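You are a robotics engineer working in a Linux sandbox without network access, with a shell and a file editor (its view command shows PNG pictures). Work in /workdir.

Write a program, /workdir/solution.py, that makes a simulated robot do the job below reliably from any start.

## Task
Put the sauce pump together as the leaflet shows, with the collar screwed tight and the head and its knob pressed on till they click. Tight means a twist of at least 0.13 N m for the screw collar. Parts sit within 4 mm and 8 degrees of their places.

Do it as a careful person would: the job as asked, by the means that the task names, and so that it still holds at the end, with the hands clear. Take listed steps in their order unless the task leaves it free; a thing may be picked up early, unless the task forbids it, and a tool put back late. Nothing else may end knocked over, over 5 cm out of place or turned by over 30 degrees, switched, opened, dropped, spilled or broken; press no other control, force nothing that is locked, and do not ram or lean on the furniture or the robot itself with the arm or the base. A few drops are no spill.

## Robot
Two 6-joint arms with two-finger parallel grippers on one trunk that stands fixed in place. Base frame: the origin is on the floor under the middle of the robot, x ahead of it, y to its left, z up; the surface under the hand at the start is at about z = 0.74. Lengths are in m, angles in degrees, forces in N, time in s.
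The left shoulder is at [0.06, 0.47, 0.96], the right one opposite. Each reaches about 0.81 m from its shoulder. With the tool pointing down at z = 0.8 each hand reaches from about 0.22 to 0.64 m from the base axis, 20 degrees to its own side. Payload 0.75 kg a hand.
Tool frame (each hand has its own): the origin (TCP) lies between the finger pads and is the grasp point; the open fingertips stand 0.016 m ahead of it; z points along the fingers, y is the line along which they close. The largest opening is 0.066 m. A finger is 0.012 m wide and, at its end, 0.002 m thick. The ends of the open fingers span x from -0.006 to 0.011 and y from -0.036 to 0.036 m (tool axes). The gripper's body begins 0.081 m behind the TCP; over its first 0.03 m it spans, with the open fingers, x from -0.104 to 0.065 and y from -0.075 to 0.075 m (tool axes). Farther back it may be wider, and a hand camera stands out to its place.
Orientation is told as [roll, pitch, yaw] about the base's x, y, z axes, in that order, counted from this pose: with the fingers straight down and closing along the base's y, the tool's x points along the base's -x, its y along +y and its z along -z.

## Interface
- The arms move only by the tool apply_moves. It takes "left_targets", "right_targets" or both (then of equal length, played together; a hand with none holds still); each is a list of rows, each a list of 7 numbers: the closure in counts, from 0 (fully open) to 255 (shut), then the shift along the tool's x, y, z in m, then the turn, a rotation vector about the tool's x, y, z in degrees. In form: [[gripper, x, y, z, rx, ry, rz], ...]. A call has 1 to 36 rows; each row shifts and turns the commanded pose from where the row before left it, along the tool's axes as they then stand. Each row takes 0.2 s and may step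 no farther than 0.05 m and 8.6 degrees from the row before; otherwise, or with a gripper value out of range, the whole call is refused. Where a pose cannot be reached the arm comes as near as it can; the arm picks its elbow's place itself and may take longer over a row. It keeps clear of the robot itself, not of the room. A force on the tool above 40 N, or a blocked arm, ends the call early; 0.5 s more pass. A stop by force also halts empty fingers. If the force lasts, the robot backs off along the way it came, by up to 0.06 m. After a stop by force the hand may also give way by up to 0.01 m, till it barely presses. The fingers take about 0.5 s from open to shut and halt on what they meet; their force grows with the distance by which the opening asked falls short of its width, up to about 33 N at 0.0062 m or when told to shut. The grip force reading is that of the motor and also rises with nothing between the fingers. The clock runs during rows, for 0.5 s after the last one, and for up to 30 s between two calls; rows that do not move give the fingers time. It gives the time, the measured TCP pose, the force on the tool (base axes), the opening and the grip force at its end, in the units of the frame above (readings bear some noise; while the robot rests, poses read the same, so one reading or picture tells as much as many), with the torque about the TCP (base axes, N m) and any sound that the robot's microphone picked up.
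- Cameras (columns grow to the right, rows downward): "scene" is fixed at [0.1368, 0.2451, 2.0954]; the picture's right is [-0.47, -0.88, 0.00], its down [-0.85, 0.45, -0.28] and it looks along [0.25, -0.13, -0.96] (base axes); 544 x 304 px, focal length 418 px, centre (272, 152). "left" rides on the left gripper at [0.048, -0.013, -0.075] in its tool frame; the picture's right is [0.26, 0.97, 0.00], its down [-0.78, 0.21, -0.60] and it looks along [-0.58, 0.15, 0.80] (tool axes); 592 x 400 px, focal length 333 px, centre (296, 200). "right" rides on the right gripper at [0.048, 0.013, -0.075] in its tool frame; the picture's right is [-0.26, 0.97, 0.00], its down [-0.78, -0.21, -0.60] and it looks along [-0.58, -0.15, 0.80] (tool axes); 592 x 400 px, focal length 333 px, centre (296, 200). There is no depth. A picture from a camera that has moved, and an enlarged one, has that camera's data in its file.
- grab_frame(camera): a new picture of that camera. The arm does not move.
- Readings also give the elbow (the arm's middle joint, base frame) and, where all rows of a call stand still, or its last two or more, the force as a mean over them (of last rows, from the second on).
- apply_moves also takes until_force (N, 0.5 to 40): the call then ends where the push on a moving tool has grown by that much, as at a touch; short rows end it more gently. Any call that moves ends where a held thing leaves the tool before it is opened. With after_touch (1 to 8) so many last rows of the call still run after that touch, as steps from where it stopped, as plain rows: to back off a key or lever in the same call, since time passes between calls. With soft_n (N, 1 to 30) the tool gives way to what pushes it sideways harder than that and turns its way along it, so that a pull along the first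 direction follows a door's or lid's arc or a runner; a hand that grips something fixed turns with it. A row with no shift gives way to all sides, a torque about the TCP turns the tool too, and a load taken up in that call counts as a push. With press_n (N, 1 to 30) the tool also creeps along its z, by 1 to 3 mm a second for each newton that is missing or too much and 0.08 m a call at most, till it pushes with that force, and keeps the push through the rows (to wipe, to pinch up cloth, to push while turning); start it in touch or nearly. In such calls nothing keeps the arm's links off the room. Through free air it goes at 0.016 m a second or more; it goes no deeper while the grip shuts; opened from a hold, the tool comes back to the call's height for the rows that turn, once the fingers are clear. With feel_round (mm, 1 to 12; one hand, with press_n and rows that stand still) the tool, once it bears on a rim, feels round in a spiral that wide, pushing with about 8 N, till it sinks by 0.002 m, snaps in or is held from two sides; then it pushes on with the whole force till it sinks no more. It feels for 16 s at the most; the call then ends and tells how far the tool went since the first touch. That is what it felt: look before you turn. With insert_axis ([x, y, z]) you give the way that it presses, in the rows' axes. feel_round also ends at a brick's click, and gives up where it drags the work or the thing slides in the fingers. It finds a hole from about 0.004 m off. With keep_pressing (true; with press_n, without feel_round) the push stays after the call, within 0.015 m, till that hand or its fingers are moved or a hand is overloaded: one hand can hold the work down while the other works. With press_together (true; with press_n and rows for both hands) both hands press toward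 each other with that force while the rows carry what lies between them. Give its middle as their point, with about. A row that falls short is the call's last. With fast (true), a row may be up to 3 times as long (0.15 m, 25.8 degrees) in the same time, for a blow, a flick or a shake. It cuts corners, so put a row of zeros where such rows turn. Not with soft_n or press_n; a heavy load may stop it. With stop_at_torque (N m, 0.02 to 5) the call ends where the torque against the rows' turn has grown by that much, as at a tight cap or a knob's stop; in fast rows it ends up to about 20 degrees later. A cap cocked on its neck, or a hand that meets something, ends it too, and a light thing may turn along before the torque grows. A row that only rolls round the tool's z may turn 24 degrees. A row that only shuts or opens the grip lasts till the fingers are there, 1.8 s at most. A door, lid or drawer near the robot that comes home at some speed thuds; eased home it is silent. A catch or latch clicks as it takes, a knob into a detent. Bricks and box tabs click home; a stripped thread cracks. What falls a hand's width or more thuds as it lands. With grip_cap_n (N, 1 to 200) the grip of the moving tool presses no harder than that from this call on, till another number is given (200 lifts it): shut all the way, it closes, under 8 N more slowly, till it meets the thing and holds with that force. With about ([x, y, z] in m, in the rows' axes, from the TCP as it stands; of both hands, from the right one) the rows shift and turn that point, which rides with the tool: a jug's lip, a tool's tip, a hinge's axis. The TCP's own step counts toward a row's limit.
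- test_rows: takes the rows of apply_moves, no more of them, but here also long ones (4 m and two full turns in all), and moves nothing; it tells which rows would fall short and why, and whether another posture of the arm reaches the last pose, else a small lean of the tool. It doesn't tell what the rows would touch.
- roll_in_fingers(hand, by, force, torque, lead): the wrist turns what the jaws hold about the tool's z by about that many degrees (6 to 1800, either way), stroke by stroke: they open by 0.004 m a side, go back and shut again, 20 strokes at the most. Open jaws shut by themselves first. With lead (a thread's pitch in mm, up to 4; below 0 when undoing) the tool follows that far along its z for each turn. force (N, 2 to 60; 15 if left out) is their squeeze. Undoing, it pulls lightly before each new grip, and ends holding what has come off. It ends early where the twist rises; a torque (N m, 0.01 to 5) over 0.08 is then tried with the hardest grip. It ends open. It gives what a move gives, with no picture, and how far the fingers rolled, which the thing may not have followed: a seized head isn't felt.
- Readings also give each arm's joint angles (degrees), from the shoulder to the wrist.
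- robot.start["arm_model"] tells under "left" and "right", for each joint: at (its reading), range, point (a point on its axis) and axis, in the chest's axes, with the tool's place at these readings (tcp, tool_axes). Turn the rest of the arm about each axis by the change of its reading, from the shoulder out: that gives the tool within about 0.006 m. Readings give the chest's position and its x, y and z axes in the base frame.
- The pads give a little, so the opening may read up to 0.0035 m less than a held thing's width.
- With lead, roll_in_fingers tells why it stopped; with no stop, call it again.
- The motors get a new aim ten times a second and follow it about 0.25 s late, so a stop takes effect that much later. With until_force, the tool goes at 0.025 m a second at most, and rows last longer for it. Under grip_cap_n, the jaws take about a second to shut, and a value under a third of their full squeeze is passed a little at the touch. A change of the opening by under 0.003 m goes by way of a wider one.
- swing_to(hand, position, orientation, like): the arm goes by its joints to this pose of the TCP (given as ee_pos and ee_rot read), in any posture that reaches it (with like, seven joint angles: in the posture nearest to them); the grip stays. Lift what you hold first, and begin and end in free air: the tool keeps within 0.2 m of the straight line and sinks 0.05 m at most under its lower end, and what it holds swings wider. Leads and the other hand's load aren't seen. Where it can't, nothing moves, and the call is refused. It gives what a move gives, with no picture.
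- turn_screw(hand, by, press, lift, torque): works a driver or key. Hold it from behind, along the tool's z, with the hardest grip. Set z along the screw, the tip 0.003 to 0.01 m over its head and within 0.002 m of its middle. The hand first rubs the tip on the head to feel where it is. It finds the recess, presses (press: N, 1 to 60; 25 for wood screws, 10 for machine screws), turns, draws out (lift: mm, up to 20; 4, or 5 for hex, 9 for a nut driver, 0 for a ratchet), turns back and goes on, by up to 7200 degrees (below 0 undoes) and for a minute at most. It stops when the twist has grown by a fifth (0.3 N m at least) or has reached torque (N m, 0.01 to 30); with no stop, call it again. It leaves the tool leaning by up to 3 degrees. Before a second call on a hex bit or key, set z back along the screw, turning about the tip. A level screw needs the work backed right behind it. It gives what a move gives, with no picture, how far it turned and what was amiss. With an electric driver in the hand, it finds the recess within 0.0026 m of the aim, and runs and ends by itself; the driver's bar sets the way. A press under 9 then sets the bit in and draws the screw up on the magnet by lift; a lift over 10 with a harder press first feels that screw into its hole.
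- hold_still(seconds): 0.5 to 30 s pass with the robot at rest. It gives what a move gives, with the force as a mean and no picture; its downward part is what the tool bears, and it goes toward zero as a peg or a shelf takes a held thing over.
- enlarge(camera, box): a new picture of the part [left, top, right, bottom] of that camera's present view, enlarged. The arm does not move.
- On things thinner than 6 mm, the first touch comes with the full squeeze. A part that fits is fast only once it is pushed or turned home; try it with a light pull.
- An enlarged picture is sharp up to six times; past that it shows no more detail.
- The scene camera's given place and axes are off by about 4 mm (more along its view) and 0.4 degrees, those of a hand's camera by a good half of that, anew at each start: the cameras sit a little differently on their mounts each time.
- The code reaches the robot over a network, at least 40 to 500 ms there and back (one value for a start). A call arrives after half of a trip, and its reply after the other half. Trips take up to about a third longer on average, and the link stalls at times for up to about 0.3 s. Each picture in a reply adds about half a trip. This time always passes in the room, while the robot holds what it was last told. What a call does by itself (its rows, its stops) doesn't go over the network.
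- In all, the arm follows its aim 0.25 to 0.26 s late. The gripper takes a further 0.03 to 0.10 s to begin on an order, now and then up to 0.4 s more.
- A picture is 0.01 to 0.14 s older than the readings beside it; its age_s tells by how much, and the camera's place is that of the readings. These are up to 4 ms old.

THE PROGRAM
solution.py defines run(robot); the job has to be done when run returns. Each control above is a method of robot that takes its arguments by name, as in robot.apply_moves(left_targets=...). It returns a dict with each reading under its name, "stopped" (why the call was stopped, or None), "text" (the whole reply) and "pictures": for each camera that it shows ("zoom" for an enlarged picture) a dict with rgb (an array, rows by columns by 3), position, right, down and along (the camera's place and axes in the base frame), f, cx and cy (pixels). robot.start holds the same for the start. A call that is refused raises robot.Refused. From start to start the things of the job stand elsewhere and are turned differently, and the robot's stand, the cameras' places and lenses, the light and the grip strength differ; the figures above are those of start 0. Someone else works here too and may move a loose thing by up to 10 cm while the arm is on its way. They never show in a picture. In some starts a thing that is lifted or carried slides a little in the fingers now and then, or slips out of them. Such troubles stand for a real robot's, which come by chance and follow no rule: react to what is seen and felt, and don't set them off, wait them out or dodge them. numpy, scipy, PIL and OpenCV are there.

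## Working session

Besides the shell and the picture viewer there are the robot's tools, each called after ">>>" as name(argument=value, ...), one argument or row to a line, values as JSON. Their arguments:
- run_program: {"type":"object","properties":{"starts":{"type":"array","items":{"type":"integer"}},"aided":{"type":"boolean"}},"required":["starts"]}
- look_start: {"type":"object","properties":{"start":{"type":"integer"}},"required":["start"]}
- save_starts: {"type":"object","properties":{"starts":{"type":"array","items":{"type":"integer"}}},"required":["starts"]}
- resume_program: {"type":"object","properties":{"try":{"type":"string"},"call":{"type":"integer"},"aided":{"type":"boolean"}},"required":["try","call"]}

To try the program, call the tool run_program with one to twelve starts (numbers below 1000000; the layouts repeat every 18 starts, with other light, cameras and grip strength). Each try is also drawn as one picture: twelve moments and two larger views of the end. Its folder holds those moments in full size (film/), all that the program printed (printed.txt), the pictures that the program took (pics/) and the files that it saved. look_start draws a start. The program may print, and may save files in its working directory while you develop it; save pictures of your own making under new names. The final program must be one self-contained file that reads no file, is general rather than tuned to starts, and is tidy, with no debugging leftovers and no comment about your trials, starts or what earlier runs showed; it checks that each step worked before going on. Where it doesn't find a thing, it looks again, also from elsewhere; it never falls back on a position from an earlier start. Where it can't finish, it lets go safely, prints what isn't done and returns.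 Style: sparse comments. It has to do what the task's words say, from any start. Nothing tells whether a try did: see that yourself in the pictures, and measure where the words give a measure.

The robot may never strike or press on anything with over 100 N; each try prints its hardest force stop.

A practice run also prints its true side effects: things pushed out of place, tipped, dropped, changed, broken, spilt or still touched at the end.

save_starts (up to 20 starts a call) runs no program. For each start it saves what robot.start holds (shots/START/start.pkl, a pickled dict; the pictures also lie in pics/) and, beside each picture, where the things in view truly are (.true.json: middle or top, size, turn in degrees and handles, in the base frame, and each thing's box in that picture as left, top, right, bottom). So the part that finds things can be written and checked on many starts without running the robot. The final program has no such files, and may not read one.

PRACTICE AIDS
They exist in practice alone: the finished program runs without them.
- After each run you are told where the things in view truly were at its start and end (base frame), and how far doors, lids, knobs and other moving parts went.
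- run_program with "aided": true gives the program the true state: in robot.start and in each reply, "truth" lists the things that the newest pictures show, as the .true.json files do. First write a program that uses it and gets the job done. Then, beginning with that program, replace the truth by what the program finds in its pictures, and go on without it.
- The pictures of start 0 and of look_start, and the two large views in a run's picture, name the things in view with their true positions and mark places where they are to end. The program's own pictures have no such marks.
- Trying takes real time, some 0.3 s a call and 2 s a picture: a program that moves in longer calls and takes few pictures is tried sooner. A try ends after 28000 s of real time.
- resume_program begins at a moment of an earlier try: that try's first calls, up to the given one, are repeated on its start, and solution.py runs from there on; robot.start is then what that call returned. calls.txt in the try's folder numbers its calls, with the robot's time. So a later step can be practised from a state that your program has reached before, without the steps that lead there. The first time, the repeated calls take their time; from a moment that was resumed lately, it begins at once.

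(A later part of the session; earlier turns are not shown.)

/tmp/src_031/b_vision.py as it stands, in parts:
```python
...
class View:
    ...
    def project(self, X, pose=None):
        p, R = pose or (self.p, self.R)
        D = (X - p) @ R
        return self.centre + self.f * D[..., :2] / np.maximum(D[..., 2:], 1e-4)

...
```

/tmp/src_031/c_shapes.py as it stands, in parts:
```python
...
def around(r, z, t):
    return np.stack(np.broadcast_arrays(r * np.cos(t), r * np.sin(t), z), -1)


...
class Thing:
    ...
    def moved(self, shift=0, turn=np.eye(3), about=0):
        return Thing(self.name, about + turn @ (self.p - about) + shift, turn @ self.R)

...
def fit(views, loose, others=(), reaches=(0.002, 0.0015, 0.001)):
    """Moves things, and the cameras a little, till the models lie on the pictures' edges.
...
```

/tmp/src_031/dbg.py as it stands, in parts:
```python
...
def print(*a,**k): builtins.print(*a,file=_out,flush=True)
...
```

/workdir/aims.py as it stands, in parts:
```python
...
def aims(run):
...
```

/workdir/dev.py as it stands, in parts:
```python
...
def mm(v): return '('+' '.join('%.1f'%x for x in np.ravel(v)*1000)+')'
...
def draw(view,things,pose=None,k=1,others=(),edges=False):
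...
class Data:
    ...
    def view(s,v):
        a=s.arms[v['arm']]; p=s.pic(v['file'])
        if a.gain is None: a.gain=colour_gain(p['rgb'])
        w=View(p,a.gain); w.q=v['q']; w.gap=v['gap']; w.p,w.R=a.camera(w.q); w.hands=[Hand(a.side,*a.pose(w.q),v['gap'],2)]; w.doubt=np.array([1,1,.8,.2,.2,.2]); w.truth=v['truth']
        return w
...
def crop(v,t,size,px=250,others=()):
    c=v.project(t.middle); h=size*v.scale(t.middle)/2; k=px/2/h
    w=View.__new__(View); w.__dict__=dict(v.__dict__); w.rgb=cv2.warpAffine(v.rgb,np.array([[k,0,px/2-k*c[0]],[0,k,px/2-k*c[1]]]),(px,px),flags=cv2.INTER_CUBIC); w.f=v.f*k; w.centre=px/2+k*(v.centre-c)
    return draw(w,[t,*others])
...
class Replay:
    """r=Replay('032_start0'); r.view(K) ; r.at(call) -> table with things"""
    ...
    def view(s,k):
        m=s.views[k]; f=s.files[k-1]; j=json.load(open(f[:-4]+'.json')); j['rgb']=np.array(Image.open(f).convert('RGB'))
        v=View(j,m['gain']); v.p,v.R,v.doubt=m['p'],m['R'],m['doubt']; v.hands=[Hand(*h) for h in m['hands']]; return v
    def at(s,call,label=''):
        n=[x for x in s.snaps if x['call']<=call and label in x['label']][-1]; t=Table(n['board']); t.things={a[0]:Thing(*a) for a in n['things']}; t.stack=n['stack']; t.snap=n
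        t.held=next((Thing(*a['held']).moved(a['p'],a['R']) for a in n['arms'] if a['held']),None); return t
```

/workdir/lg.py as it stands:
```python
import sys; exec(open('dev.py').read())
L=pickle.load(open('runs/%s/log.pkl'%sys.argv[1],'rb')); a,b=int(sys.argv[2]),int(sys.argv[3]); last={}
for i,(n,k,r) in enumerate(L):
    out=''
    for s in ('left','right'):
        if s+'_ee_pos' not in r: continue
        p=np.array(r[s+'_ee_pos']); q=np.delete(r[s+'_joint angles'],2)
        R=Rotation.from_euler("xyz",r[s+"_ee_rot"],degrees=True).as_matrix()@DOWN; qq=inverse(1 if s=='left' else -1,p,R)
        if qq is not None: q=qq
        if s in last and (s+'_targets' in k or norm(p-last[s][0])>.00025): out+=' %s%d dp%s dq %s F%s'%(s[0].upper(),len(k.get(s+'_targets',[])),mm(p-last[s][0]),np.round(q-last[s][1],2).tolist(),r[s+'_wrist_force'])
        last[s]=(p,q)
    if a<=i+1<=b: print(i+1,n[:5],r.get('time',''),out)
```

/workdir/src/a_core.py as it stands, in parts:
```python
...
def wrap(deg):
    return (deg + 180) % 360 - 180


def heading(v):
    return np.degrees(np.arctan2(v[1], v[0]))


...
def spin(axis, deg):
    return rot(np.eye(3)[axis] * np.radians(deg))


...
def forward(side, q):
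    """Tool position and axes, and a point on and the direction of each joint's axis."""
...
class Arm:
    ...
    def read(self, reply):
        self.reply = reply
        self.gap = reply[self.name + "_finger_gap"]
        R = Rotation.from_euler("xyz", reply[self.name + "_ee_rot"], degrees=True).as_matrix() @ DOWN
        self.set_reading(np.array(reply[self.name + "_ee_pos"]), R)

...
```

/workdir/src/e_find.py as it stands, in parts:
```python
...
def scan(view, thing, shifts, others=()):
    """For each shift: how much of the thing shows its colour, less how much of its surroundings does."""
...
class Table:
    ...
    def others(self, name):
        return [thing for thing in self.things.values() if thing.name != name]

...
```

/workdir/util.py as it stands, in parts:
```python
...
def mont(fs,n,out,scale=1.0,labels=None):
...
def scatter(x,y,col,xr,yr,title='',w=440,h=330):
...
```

View /workdir/pics/m1.png

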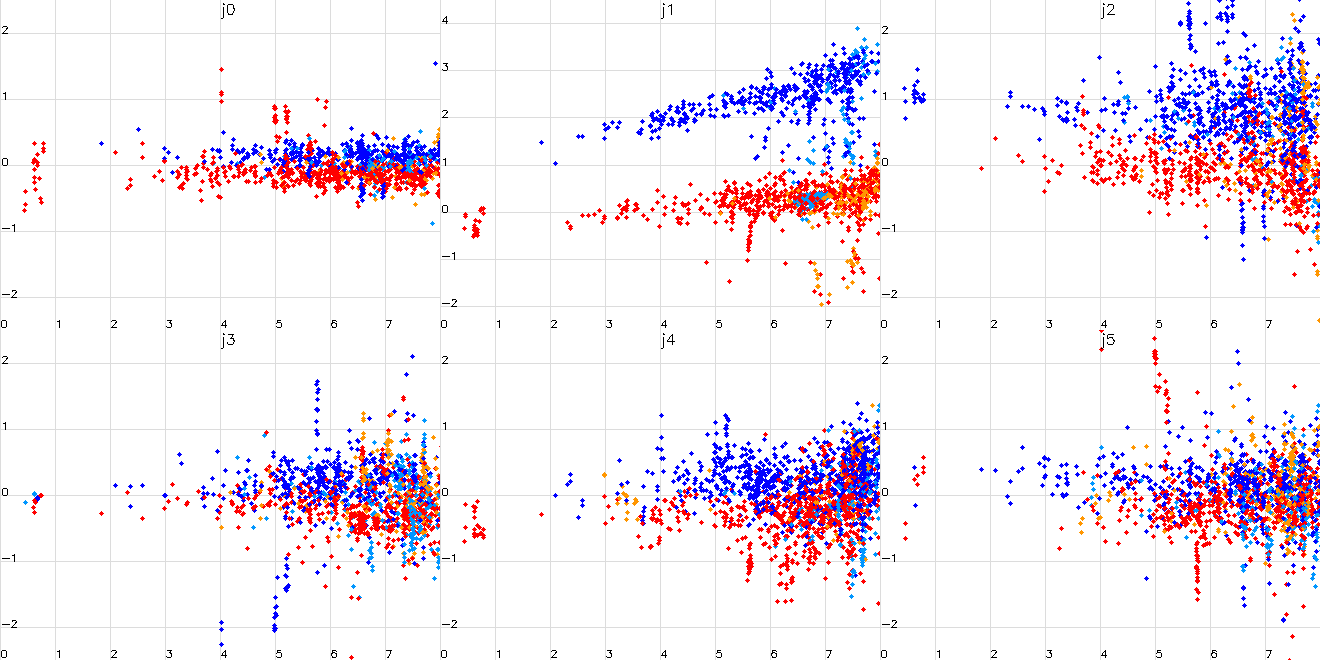

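```bash
cd /workdir && cat > an31.py <<'E'
from aims import *
from util import scatter
D=np.load('/tmp/D.npy'); runs=sorted(glob.glob('runs/03[12]_*')); C={}
rows=[]
for d in D[(D[:,2]==1)&(D[:,3]==1)]:
    r=runs[int(d[0])][5:]
    if r not in C: C[r]={(c['call'],c['side']):c for c in aims(r)}
    c=C[r][(int(d[10]),int(d[1]))]; e=c['q']-c['A'][-1]; P,R=forward(c['side'],c['q'])[:2]; Pa,Ra=forward(c['side'],c['A'][-1])[:2]
    rows.append((*c['q'],*e,d[6]))
    if d[5]<-.75 and np.random.rand()<.5: print(r,int(d[10]),int(d[1]),np.round(c['q']).astype(int),np.round(e,1),c['F'],mm(P-Pa),'mv %.1f'%d[6])
X=np.array(rows)
mont([scatter(X[:,2],X[:,7],[(255,150*(m<1.5),0) for m in X[:,12]],(20,140),(-2.5,1.5),'e1 vs q2'),scatter(X[:,8],X[:,7],[(255,150*(m<1.5),0) for m in X[:,12]],(-2,3),(-2.5,1.5),'e1 vs e2')],2,'pics/m1.png')
E
python3 an31.py | head -30
```

```text
032_start0 326 -1 [49 43 45 -8 63 25] [ 0.1 -1.7  2.3  0.3 -1.3 -0.3] [-7.0, -6.8, -2.4] (-3.9 -0.1 5.4) mv 2.8
032_start0 388 -1 [ 28  31  60  31  76 -65] [-0.4 -1.1  0.7  0.7  0.2 -1. ] [-4.5, -3.3, -1.1] (-1.5 -3.4 7.0) mv 4.8
032_start2 470 1 [  52   46   71   12   62 -119] [-0.3 -1.4 -0.5 -0.9  0.1  0.9] [1.6, -2.1, 1.3] (8.4 -2.5 15.1) mv 4.0
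032_start2 548 1 [45 33 62  6 48 -8] [ 0.1 -1.7  1.  -0.4 -0.3  0.5] [-6.0, 6.0, -2.3] (-2.1 2.3 12.9) mv 0.9
032_start2 707 1 [46 30 63  3 46 -7] [-0.4 -1.3  0.4 -0.2  0.7  0.1] [-6.3, 5.7, -2.0] (0.1 6.3 9.9) mv 72.6
032_start2 715 1 [46 30 66  3 43 -8] [-0.1 -2.   0.4 -0.6 -0.   0.5] [0.8, -0.4, 0.8] (0.3 3.5 18.9) mv 0.7
032_start2 895 1 [47 30 73  2 33 -9] [-0.1 -1.6  0.1 -0.3 -0.1  0.1] [-1.4, -1.0, 2.1] (1.1 1.5 17.1) mv 0.7
032_start2 899 1 [46 30 70  2 38 -9] [-0.3 -1.4  0.7 -0.3 -0.1 -0.1] [-5.4, 5.0, -2.0] (0.6 4.4 10.8) mv 0.9
032_start2 1018 1 [ 44  30  70  18  38 -30] [-0.4 -1.6  0.7 -0.4 -0.1  0.4] [-4.8, 4.8, -0.4] (1.7 5.9 11.9) mv 0.7
032_start2 1103 1 [ 43  30  74  25  32 -38] [-0.4 -1.3 -0.3  0.7  0.1 -0.7] [-1.7, 0.6, 1.3] (2.8 1.7 17.1) mv 1.0
032_start2 1107 1 [ 43  29  72  21  35 -33] [-0.5 -1.2  0.1 -0.1  0.2  0.2] [-5.2, 5.7, -1.1] (3.1 4.9 12.5) mv 0.3
032_start2 1166 1 [ 43  29  73  21  33 -35] [-0.5 -1.1  0.6  0.8 -0.3 -1. ] [-4.9, 5.4, -0.9] (1.8 3.9 8.9) mv 1.0
032_start2 1251 1 [  24   51   73   50   51 -101] [-0.3 -1.1 -0.3  0.3  0.4 -0.3] [-3.4, 1.3, 1.9] (5.2 -0.3 12.6) mv 0.6
032_start4 447 1 [ 25  45  28  32 103 -82] [ 0.2 -3.7  9.2 -1.  -4.2 -2.5] [-9.1, 3.1, -3.4] (-2.5 0.1 -10.5) mv 2.2
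032_start4 823 1 [50 18 69 -4 84 45] [ 0.2 -1.   2.8  0.4 -1.3  0.6] [-4.0, 5.1, -2.5] (-6.2 2.3 -7.0) mv 60.2
032_start4 863 1 [50 18 69 -4 84 45] [ 0.3 -0.8  2.4  0.3 -1.2  0.6] [-4.4, 3.8, -2.1] (-5.6 1.3 -6.6) mv 60.7
032_start6 306 1 [ 38  46  65  35  47 -66] [ 0.2 -1.3  1.7  0.  -0.7 -0.2] [-2.7, -0.7, 4.5] (-3.5 1.5 3.7) mv 3.5
032_start6 333 1 [ 68  49  75 -54  33  68] [ 0.1 -1.2  0.9 -0.6  0.6  0.5] [-2.0, 2.8, 1.2] (-0.6 2.6 7.6) mv 8.2
032_start6 369 1 [ 50  39  51 -15  61  28] [ 0.2 -1.1  1.  -0.1  0.1  0.3] [-6.3, 7.5, -3.4] (-3.7 1.5 5.1) mv 1.2
032_start6 456 1 [ 49  40  53 -15  57  29] [ 0.1 -1.1  0.4 -0.3  0.2  0.1] [-1.7, 0.4, -0.3] (-1.2 1.5 9.7) mv 0.5
032_start6 471 1 [ 49  40  44 -13  66  25] [ 0.1 -0.8  0.5 -0.2  0.6  0.4] [-7.0, 8.0, -3.7] (-2.7 2.7 4.8) mv 83.3
032_start6 579 1 [ 49  40  43 -13  67  25] [-0.  -1.3  1.1 -0.2  0.6  0.2] [-7.1, 8.5, -3.4] (-2.7 4.9 6.0) mv 83.4
032_start6 770 1 [ 50  40  49 -15  62  27] [ 0.4 -0.9 -0.2 -0.5  1.   0.3] [-0.1, -1.1, -0.2] (-3.1 0.6 10.6) mv 0.9
032_start6 817 1 [ 50  40  48 -14  63  28] [ 0.3 -1.   0.7 -0.6  0.5  0.5] [-7.2, 9.3, -3.1] (-3.6 1.6 5.9) mv 2.3
032_start6 892 1 [ 28  46  78  37  40 -72] [-0.1 -1.6  0.8 -0.2  0.   0.2] [0.8, 0.2, 0.7] (0.9 1.1 11.6) mv 0.5
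032_start8 359 1 [ 39  45  70  40  38 -67] [ 0.2 -1.   1.6  0.3 -0.3  0.4] [-6.0, 3.5, 5.3] (-5.1 1.6 1.3) mv 3.0
```

View /workdir/pics/m1.png

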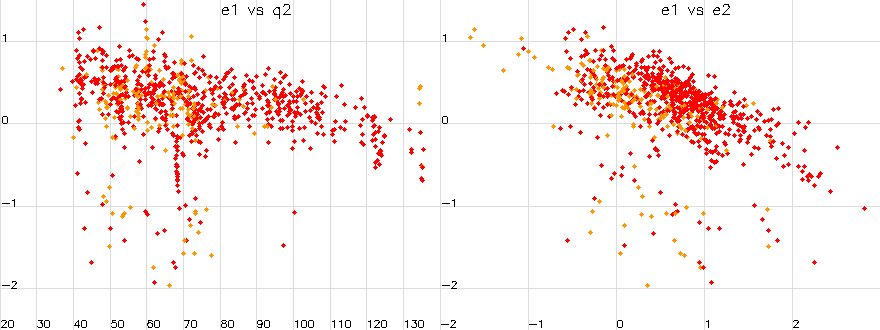

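```bash
cd /workdir && f(){ grep -v "LACK\|stopped in row" runs/032_start$1/dbg.txt | cut -c1-150; }; echo 4; f 4 | grep "spout\|front" | head -14; python3 lg.py 032_start4 436 452 | cut -c1-110; echo 8; f 8 | grep -B6 -A3 "crock is not"; echo 9; f 9 | head -22
```

```text
4
[329 p81]  front 180.0 [163. 202.] -91.0 0.0
[556 p139]  front 180.0 [164. 203.] -91.0 1.0
[556 p139]  spout -22.5 0.66 err(11.9 -11.5 -1.4) tilt 2/0 yaw -157/-157
[572 p140]  front 180.0 [164. 203.] -91.0 1.0
[572 p140]  spout -85.3 0.55 err(40.9 -45.4 -1.7) tilt 1/0 yaw -95/-178
[588 p141]  front 180.0 [164. 202.] -91.0 1.0
[588 p141]  spout -85.9 0.56 err(41.2 -45.1 -1.6) tilt 1/0 yaw -94/-178
[602 p142]  front 180.0 [164. 203.] -91.0 1.0
[602 p142]  spout -86.1 0.56 err(41.3 -45.0 -1.6) tilt 1/0 yaw -94/-178
[618 p143]  front 180.0 [164. 203.] -91.0 1.0
[618 p143]  spout -85.3 0.53 err(41.0 -44.7 -1.7) tilt 1/0 yaw -95/-178
trouble: the spout does not stay at the front
[640 p150]  front 180.0 [164. 203.] -91.0 1.0
[640 p150]  spout -91.2 0.50 err(44.4 -44.6 -1.8) tilt 1/0 yaw -89/-178
436 apply 857.9  L0 dp(-0.3 -0.2 0.1) dq [0.01, -0.18, 0.35, 0.1, -0.25, -0.1] F[6.0, -2.9, 3.0] R19 dp(-102.8
437 enlar  
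438 grab_  
439 apply 865.0  L3 dp(0.7 -0.9 -0.4) dq [-0.06, 0.0, 0.23, 0.39, -0.45, -0.53] F[-4.4, 4.3, 7.0] R0 dp(-0.1 0
440 apply 866.4  L3 dp(-1.6 -0.2 -4.2) dq [-0.03, -0.16, 1.25, 0.46, -0.65, -0.61] F[-0.7, 0.6, 3.7]
441 apply 867.5  L3 dp(-0.4 -2.6 -7.9) dq [1.04, 0.09, 0.35, -2.64, -1.19, -0.09] F[-2.7, 2.6, 8.8]
442 apply 868.5  L2 dp(0.1 0.5 -2.0) dq [0.28, 0.0, -0.02, -1.11, -0.11, 0.09] F[-4.4, 1.0, 7.6]
443 apply 869.4  L1 dp(0.0 0.6 -2.3) dq [0.19, -0.06, 0.27, -0.8, -0.28, 0.03] F[1.4, -2.5, 15.5]
444 apply 870.2  L1 dp(-0.7 -0.3 0.4) dq [0.0, -0.27, 0.49, 0.21, -0.3, -0.13] F[5.9, -3.2, 7.3]
445 apply 871.4  L3 dp(-0.6 0.2 -1.3) dq [0.05, -0.32, 0.8, -0.08, -0.58, -0.12] F[1.1, -0.4, 1.1]
446 apply 872.8  L4 dp(1.0 6.5 34.8) dq [-0.67, -0.12, -6.43, -0.11, 6.41, 1.75] F[-6.0, 2.7, -1.5]
447 apply 874.0  L3 dp(4.5 23.4 60.8) dq [-2.31, 2.18, -15.99, 0.67, 12.98, 3.36] F[-9.1, 3.1, -3.4]
448 apply 876.1  L0 dp(0.1 0.2 0.5) dq [-0.02, 0.22, -0.52, 0.05, 0.31, 0.06] F[-6.9, 2.7, -2.7] R7 dp(25.5 -2
449 enlar  
450 apply 884.1  L25 dp(-266.3 326.7 -39.7) dq [-25.3, -86.28, 107.7, -31.99, -27.8, 80.98] F[3.3, 0.2, 1.5] R
451 apply 887.9  L0 dp(-0.3 0.0 -0.5) dq [-0.0, -0.06, 0.13, 0.0, -0.07, -0.0] F[1.7, 0.0, 1.2] R15 dp(-28.0 -
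452 enlar  
8
[314 p90]  stroke 0.74 high 5.2 gap 57.7 m  0.11 [0.505, 0.01] -90.0 -43.0
[321 p91]  stroke 0.77 high 4.3 gap 57.7 m  0.08 [0.505, 0.01] -90.0 -126.0
[328 p92]  stroke 0.75 high 3.5 gap 55.8 m  0.07 [0.505, 0.01] -90.0 155.0
[335 p93]  stroke 0.75 high 2.3 gap 55.8 m  0.12 [0.505, 0.01] -90.0 67.0
[348 p94]  stroke 0.76 high 1.6 gap 55.9 m  0.07 0.08 0.03 0.04 0.14 0.08 0.07 [0.505, 0.01] -90.0 -25.0
[361 p95]  stroke 0.73 high 0.4 gap 56.6 m  0.12 0.04 -0.03 0.06 0.10 -0.14! -0.33! [0.506, 0.01] -93.0 -98.0
trouble: the crock is not where it was
[379 p107] survey cro(3.3 6.0 -0.3) kno(4.6 5.6 -0.0) hea(4.5 5.4 0.0) bar(3.9 6.5 -0.3) plu(4.0 5.4 -0.6) col(3.3 4.1 0.1)
[381 p108]  front 180.0 [152. 201.] -93.0 169.0
[384 p109]  sight head right 1 0.86 err(4.0 5.6 0.1) tilt 0/0 yaw 3/3
9
[11 p9] survey cro(1.4 3.3 -0.1) kno(1.9 3.2 0.0) bal(1.8 3.2 -0.0) col(1.6 3.1 -0.1) bar(0.5 2.9 -0.2) plu(1.9 4.0 -0.1) hea(1.4 2.9 0.0) spr(0.9 3.4
[25 p16] cal left [0.25 0.37] [-0.7 -0.1  0.2  2.2  0.4 -2.6]
[36 p21] cal right [0.2  0.37] [ 0.  -0.5  0.6  0.3  0.5 -4.5]
[39 p22]  sight barrel left 1 0.76 err(1.6 2.8 -0.6) tilt 85/86
[41 p23]  sight barrel left 2 0.76 err(1.0 1.9 -0.0) tilt 86/86
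[51 p23]  grasp barrel tilt 90 cost 4.4 gap 30.0 [ 60.  23. 106.   3.  52.  62.]
trouble: the barrel does not show in the fingers
[71 p35] survey cro(1.3 4.1 -0.1) kno(1.9 3.2 0.0) bal(1.8 3.2 -0.0) col(1.6 3.1 -0.1) plu(1.9 4.0 -0.1) hea(1.4 2.9 0.0) spr(0.9 3.4 0.1)
trouble: the barrel does not show in the fingers
[91 p47] survey cro(1.4 4.6 -0.1) kno(1.9 3.2 0.0) bal(1.8 3.2 -0.0) col(1.6 3.1 -0.1) plu(1.9 4.0 -0.1) hea(1.4 2.9 0.0) spr(0.9 3.4 0.1)
[99 p50]   in hand [0.13 0.28] (-6.5 -0.7 0.7) 0.5
[99 p50]  measure [0.52 0.68] tip (-5.4 1.2 11.1) mid (-4.9 1.4 121.1) t0.6 true (-5.0 1.0 121.0) t1
[113 p53]   in hand [0.31 0.39] (1.2 0.9 -0.1) 0.4
[113 p53]  measure [0.75 0.61] tip (-1.6 -3.5 4.3) mid (-0.9 -2.8 114.3) t0.9 true (-1.0 -2.0 113.0) t1
[119 p56]   in hand [0.38 0.34] (0.0 -0.1 0.4) 0.1
[119 p56]  measure [0.73 0.64] tip (-1.0 -0.0 2.9) mid (-0.2 1.1 112.9) t1.3 true (0.0 1.0 112.0) t2
[124 p59]   in hand [0.31 0.31] (-1.2 0.1 1.6) 0.5
[124 p59]  measure [0.57 0.61] tip (-0.9 -0.8 3.3) mid (0.0 0.3 113.3) t1.5 true (0.0 -1.0 113.0) t2
[129 p62]   in hand [0.31 0.31] (-1.1 0.1 0.8) 0.5
[129 p62]  measure [0.49 0.61] tip (-1.3 -2.1 4.1) mid (-0.5 -1.0 114.1) t1.3 true (-1.0 -2.0 114.0) t2
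[138 p65]   in hand [0.32 0.4 ] (0.8 1.1 -0.9) 0.2
[138 p65]  measure [0.73 0.62] tip (-1.6 -3.2 3.7) mid (-0.8 -1.5 113.7) t1.9 true (-1.0 -1.0 113.0) t2
```

```bash
cd /workdir && f(){ grep -v "LACK\|stopped in row\|in hand" runs/032_start$1/dbg.txt | cut -c1-150; }; f 4 | grep -A16 "sight knob" | tail -n +3 | head -16; cat > an32.py <<'E'
exec(open('dev.py').read())
ims=[];lab=[]
for run,call,ks in (('032_start4',572,[140]),('032_start0',303,[81]),('032_start0',406,[101]),('032_start9',99,[48,49,50]),('032_start9',119,[54,55]),('032_start8',361,[96])):
    r=Replay(run); t=r.at(call)
    for k in ks:
        v=r.view(k); ims.append(draw(v,[x for n,x in t.things.items() if n in t.stack]+([t.held] if t.held else []))[::-1,::-1]); lab.append('%s:%d'%(run[4:],k))
mont(ims,3,'pics/m1.png',.75,labels=lab)
E
python3 an32.py
```

```text
[460 p107]  grasp knob tilt 52 cost 3.8 gap 38.8 [ 63.  45.  84. -55.  75. 127.]
[468 p110]  measure [0.85 0.88 0.8 ] tip (-2.6 -3.1 21.8) mid (-3.2 -3.0 49.9) t0.4 true (-2.6 -2.4 50.0) t0
[481 p113]  measure [0.81 0.88 0.82] tip (-0.9 -1.8 7.0) mid (-1.4 -1.8 35.1) t0.4 true (-0.6 -1.4 35.0) t0
[487 p116]  measure [0.79 0.87 0.8 ] tip (-1.2 -2.0 2.6) mid (-1.9 -2.0 30.7) t0.1 true (-0.6 -1.4 31.0) t0
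[495 p119]  measure [0.85 0.88 0.82] tip (0.2 -1.3 3.6) mid (-0.7 -1.5 31.8) t0.5 true (0.4 -0.4 32.0) t0
[500 p119]  enter False (0.4 -0.2 6.2) (2.2 1.5 1.6) 
[509 p122]  measure [0.87 0.85 0.8 ] tip (-3.3 -3.1 4.4) mid (-3.6 -3.1 32.5) t0.3 true (-3.4 -2.9 32.0) t0
[519 p125]  measure [0.76 0.87 0.82] tip (-1.4 -1.6 6.1) mid (-1.7 -1.4 34.2) t0.7 true (-1.4 -0.9 34.0) t0
[524 p128]  measure [0.8  0.86 0.84] tip (-0.2 -0.7 -4.5) mid (-0.6 -0.7 23.7) t0.5 true (-0.4 -0.9 24.0) t0
[532 p131]  measure [0.86 0.87 0.82] tip (-2.7 -2.5 6.3) mid (-3.1 -2.5 34.5) t0.5 true (-2.4 -2.9 34.0) t1
[539 p134]  measure [0.85 0.86 0.81] tip (-0.8 -1.3 5.9) mid (-1.3 -1.5 34.0) t1.9 true (-0.4 -1.9 33.0) t2
[544 p137]  measure [0.65 0.89 0.83] tip (-0.1 -1.0 -1.0) mid (-0.7 -1.3 27.1) t1.5 true (-0.4 -0.9 28.0) t2
[545 p137]  enter True (-0.1 -1.0 -1.0) (1.5 -0.8 -4.2) 
   [547] {'heard': 'snap'}
[547 p137]  lowered knob (-0.9 -0.7 1.4) [-1.1, -1.4, 5.1] snap sep 50
[553 p138] CHECK knob True 0.87 high -0.8 true (1.0 0.0 154.0) t0 crock 0.89 err(11.5 -11.2 -0.4) tilt 0/0
```

View /workdir/pics/m1.png

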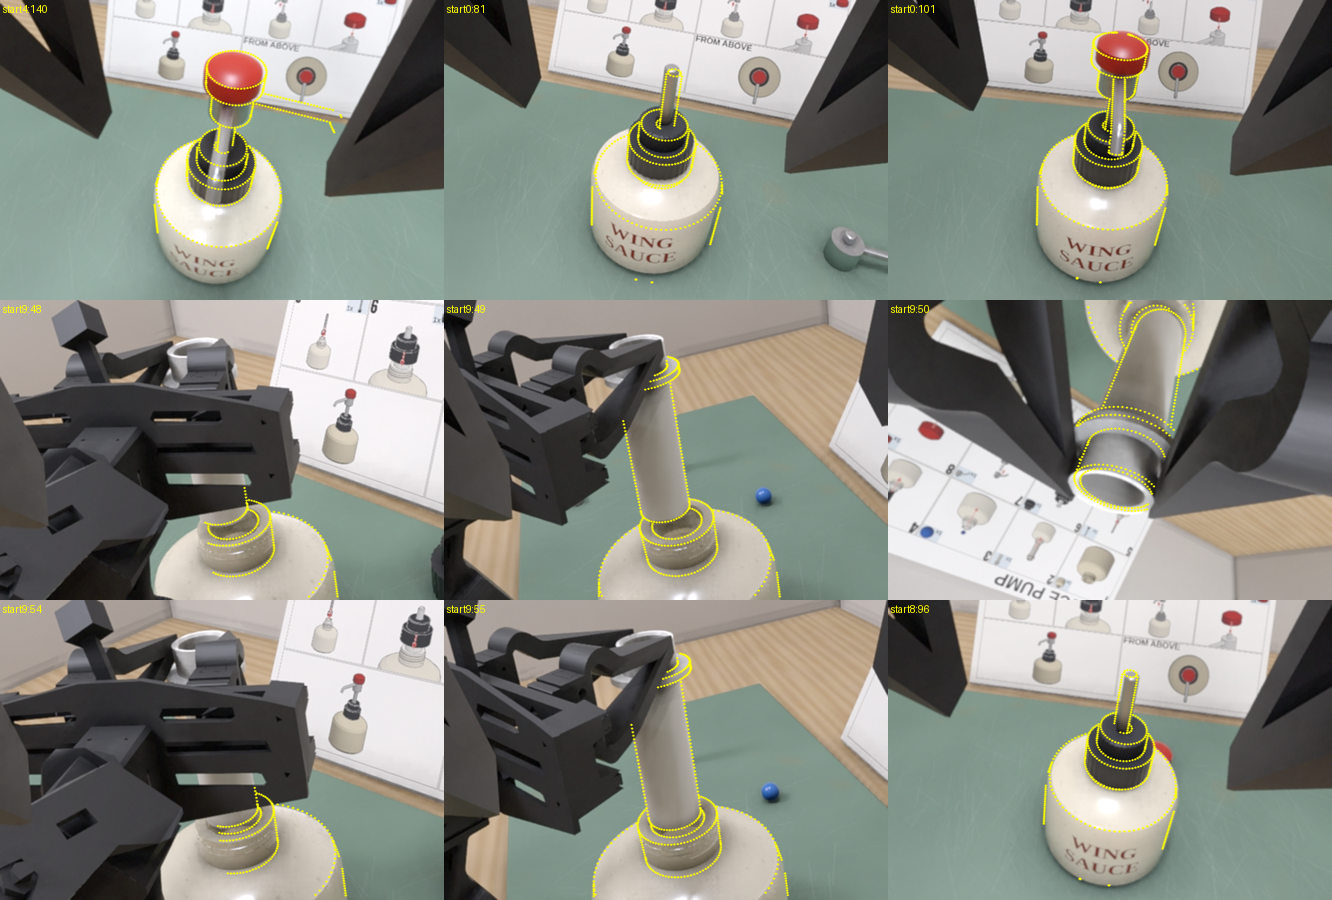

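```bash
cd /workdir && cat > an33.py <<'E'
exec(open('dev.py').read())
ims=[];lab=[]
for run,call,k in (('032_start4',572,140),('032_start4',329,81),('032_start0',406,101),('032_start8',381,108),('032_start2',344,85),('032_start6',324,83)):
    r=Replay(run); t=r.at(call); v=r.view(k); crock=t.things['crock']; tr=wrap(t.snap['truth']['crock']['yaw']-90)%360
    turn,z=np.meshgrid(np.arange(130,230,.25),np.arange(.066,.0,-.0004))
    X=crock.p+around(.06,z,np.radians(turn)); u=v.project(X).astype(np.float32); im=cv2.remap(v.rgb,u[...,0],u[...,1],cv2.INTER_LINEAR)
    red=(im[...,0]-im[...,1])/(im[...,0]+im[...,1]+1); red-=np.median(red,axis=0)*0+np.median(red)
    a=np.clip(im,0,255).astype(np.uint8); b=np.repeat(np.clip(red*1500,0,255).astype(np.uint8)[...,None],3,2)
    c=np.concatenate([a,b]); c[:,int((tr-130)*4)]=(0,255,0); ims.append(c); lab.append(run[4:]+' %d'%tr)
mont(ims,3,'pics/m1.png',1,labels=lab)
r=Replay('032_start4'); t=r.at(556); v=r.view(140); h=t.things['head']; t.things.pop('head')
for yaw in range(-190,-89,10):
    g=h.moved(0,spin(2,yaw-heading(h.R[:,0])),h.p); (x,),(s,)=fit([v],[(g,g.middle,[.5,.5,1,.5,.5,6])],t.others('head')); print(yaw,'%.0f %.2f %.2f'%(heading(x.R[:,0]),s,scan(v,x,np.zeros((1,3)),t.others('head'))[0]),end='; ')
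E
python3 an33.py
```

```text
-190 170 0.38 -0.12; -180 -178 0.84 0.72; -170 -170 0.41 -0.06; -160 -160 0.32 0.02; -150 -149 0.23 -0.09; -140 -140 0.22 -0.03; -130 -125 0.30 0.05; -120 -118 0.35 0.04; -110 -106 0.45 0.14; -100 -99 0.48 0.61; -90 -88 0.54 0.93; 
```

View /workdir/pics/m1.png

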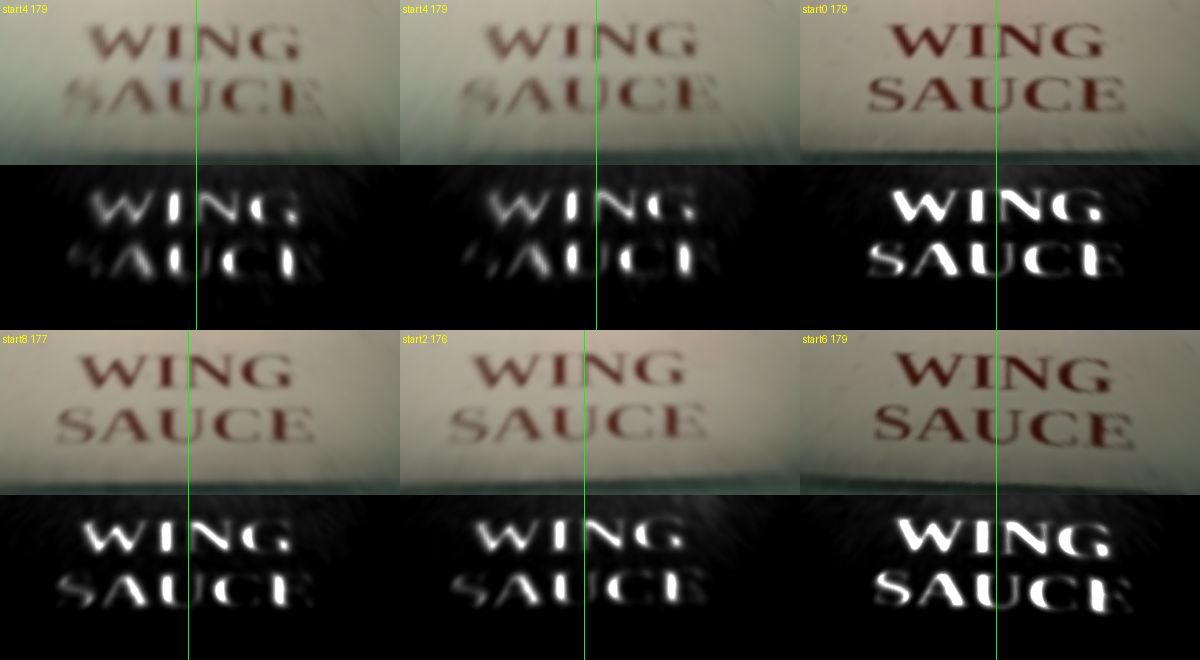

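```bash
cd /workdir && cat > an34.py <<'E'
exec(open('dev.py').read())
ims=[];lab=[]
for run,call,ks in (('032_start2',469,[119,120]),('032_start2',391,[95,96]),('032_start2',495,[124,125])):
    r=Replay(run); t=r.at(call)
    for k in ks:
        v=r.view(k); kn=t.held or t.things['knob']; ims.append(crop(v,kn,.075,300)[::-1,::-1]); lab.append('%s:%d'%(run[4:],k))
mont(ims,6,'pics/m1.png',.75,labels=lab)
for run,call,k in (('032_start4',572,140),('032_start4',329,81),('032_start0',406,101),('032_start8',381,108),('032_start2',344,85),('032_start6',324,83)):
    r=Replay(run); t=r.at(call); v=r.view(k); crock=t.things['crock']; tr=wrap(t.snap['truth']['crock']['yaw']-90)%360
    turn,z=np.meshgrid(np.arange(115,245,.5),np.arange(.016,.058,.001))
    g=v.at(v.rgb,v.project(crock.p+around(.06,z,np.radians(turn))))[...,1]
    ink=g<.88*cv2.morphologyEx(g,cv2.MORPH_CLOSE,np.ones((1,15),np.uint8))
    e=np.percentile(turn[ink],[.5,99.5]); print(tr,e,e.mean(),ink.sum())
E
python3 an34.py; grep -h "sight knob" runs/032_start2/dbg.txt | cut -c1-100;  python3 - <<'E'
import pickle
L=pickle.load(open('/workdir/runs/032_start2/log.pkl','rb'))
print([t for t in L[466][2].get('truth',[]) if 'knob' in t['name']])
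E
```

```text
179.0 [115.2675 204.7325] 159.99999999999997 1308
179.0 [147.18 240.88] 194.03000000000023 1273
179.0 [147.5 210.5] 179.0 1524
177.0 [145.  207.5] 176.25 1362
176.0 [143.5 244.5] 194.0 1355
179.0 [149.05 212.5 ] 180.775 1621
[389 p95]  sight knob left 1 0.85 err(4.4 2.1 -1.4) tilt 0/0
[391 p96]  sight knob left 2 0.87 err(4.6 2.6 -2.5) tilt 0/0
[467 p119]  sight knob left 1 0.81 err(2.9 1.2 -0.0) tilt 24/155
[469 p120]  sight knob left 2 0.78 err(1.5 2.6 -0.4) tilt 23/155
[{'name': 'push knob', 'centre': [0.361, 0.041, 0.754], 'size': [0.04, 0.04, 0.02], 'yaw': 94.0, 'tilt': 155, 'foot_top_z': [0.736, 0.772]}]
```

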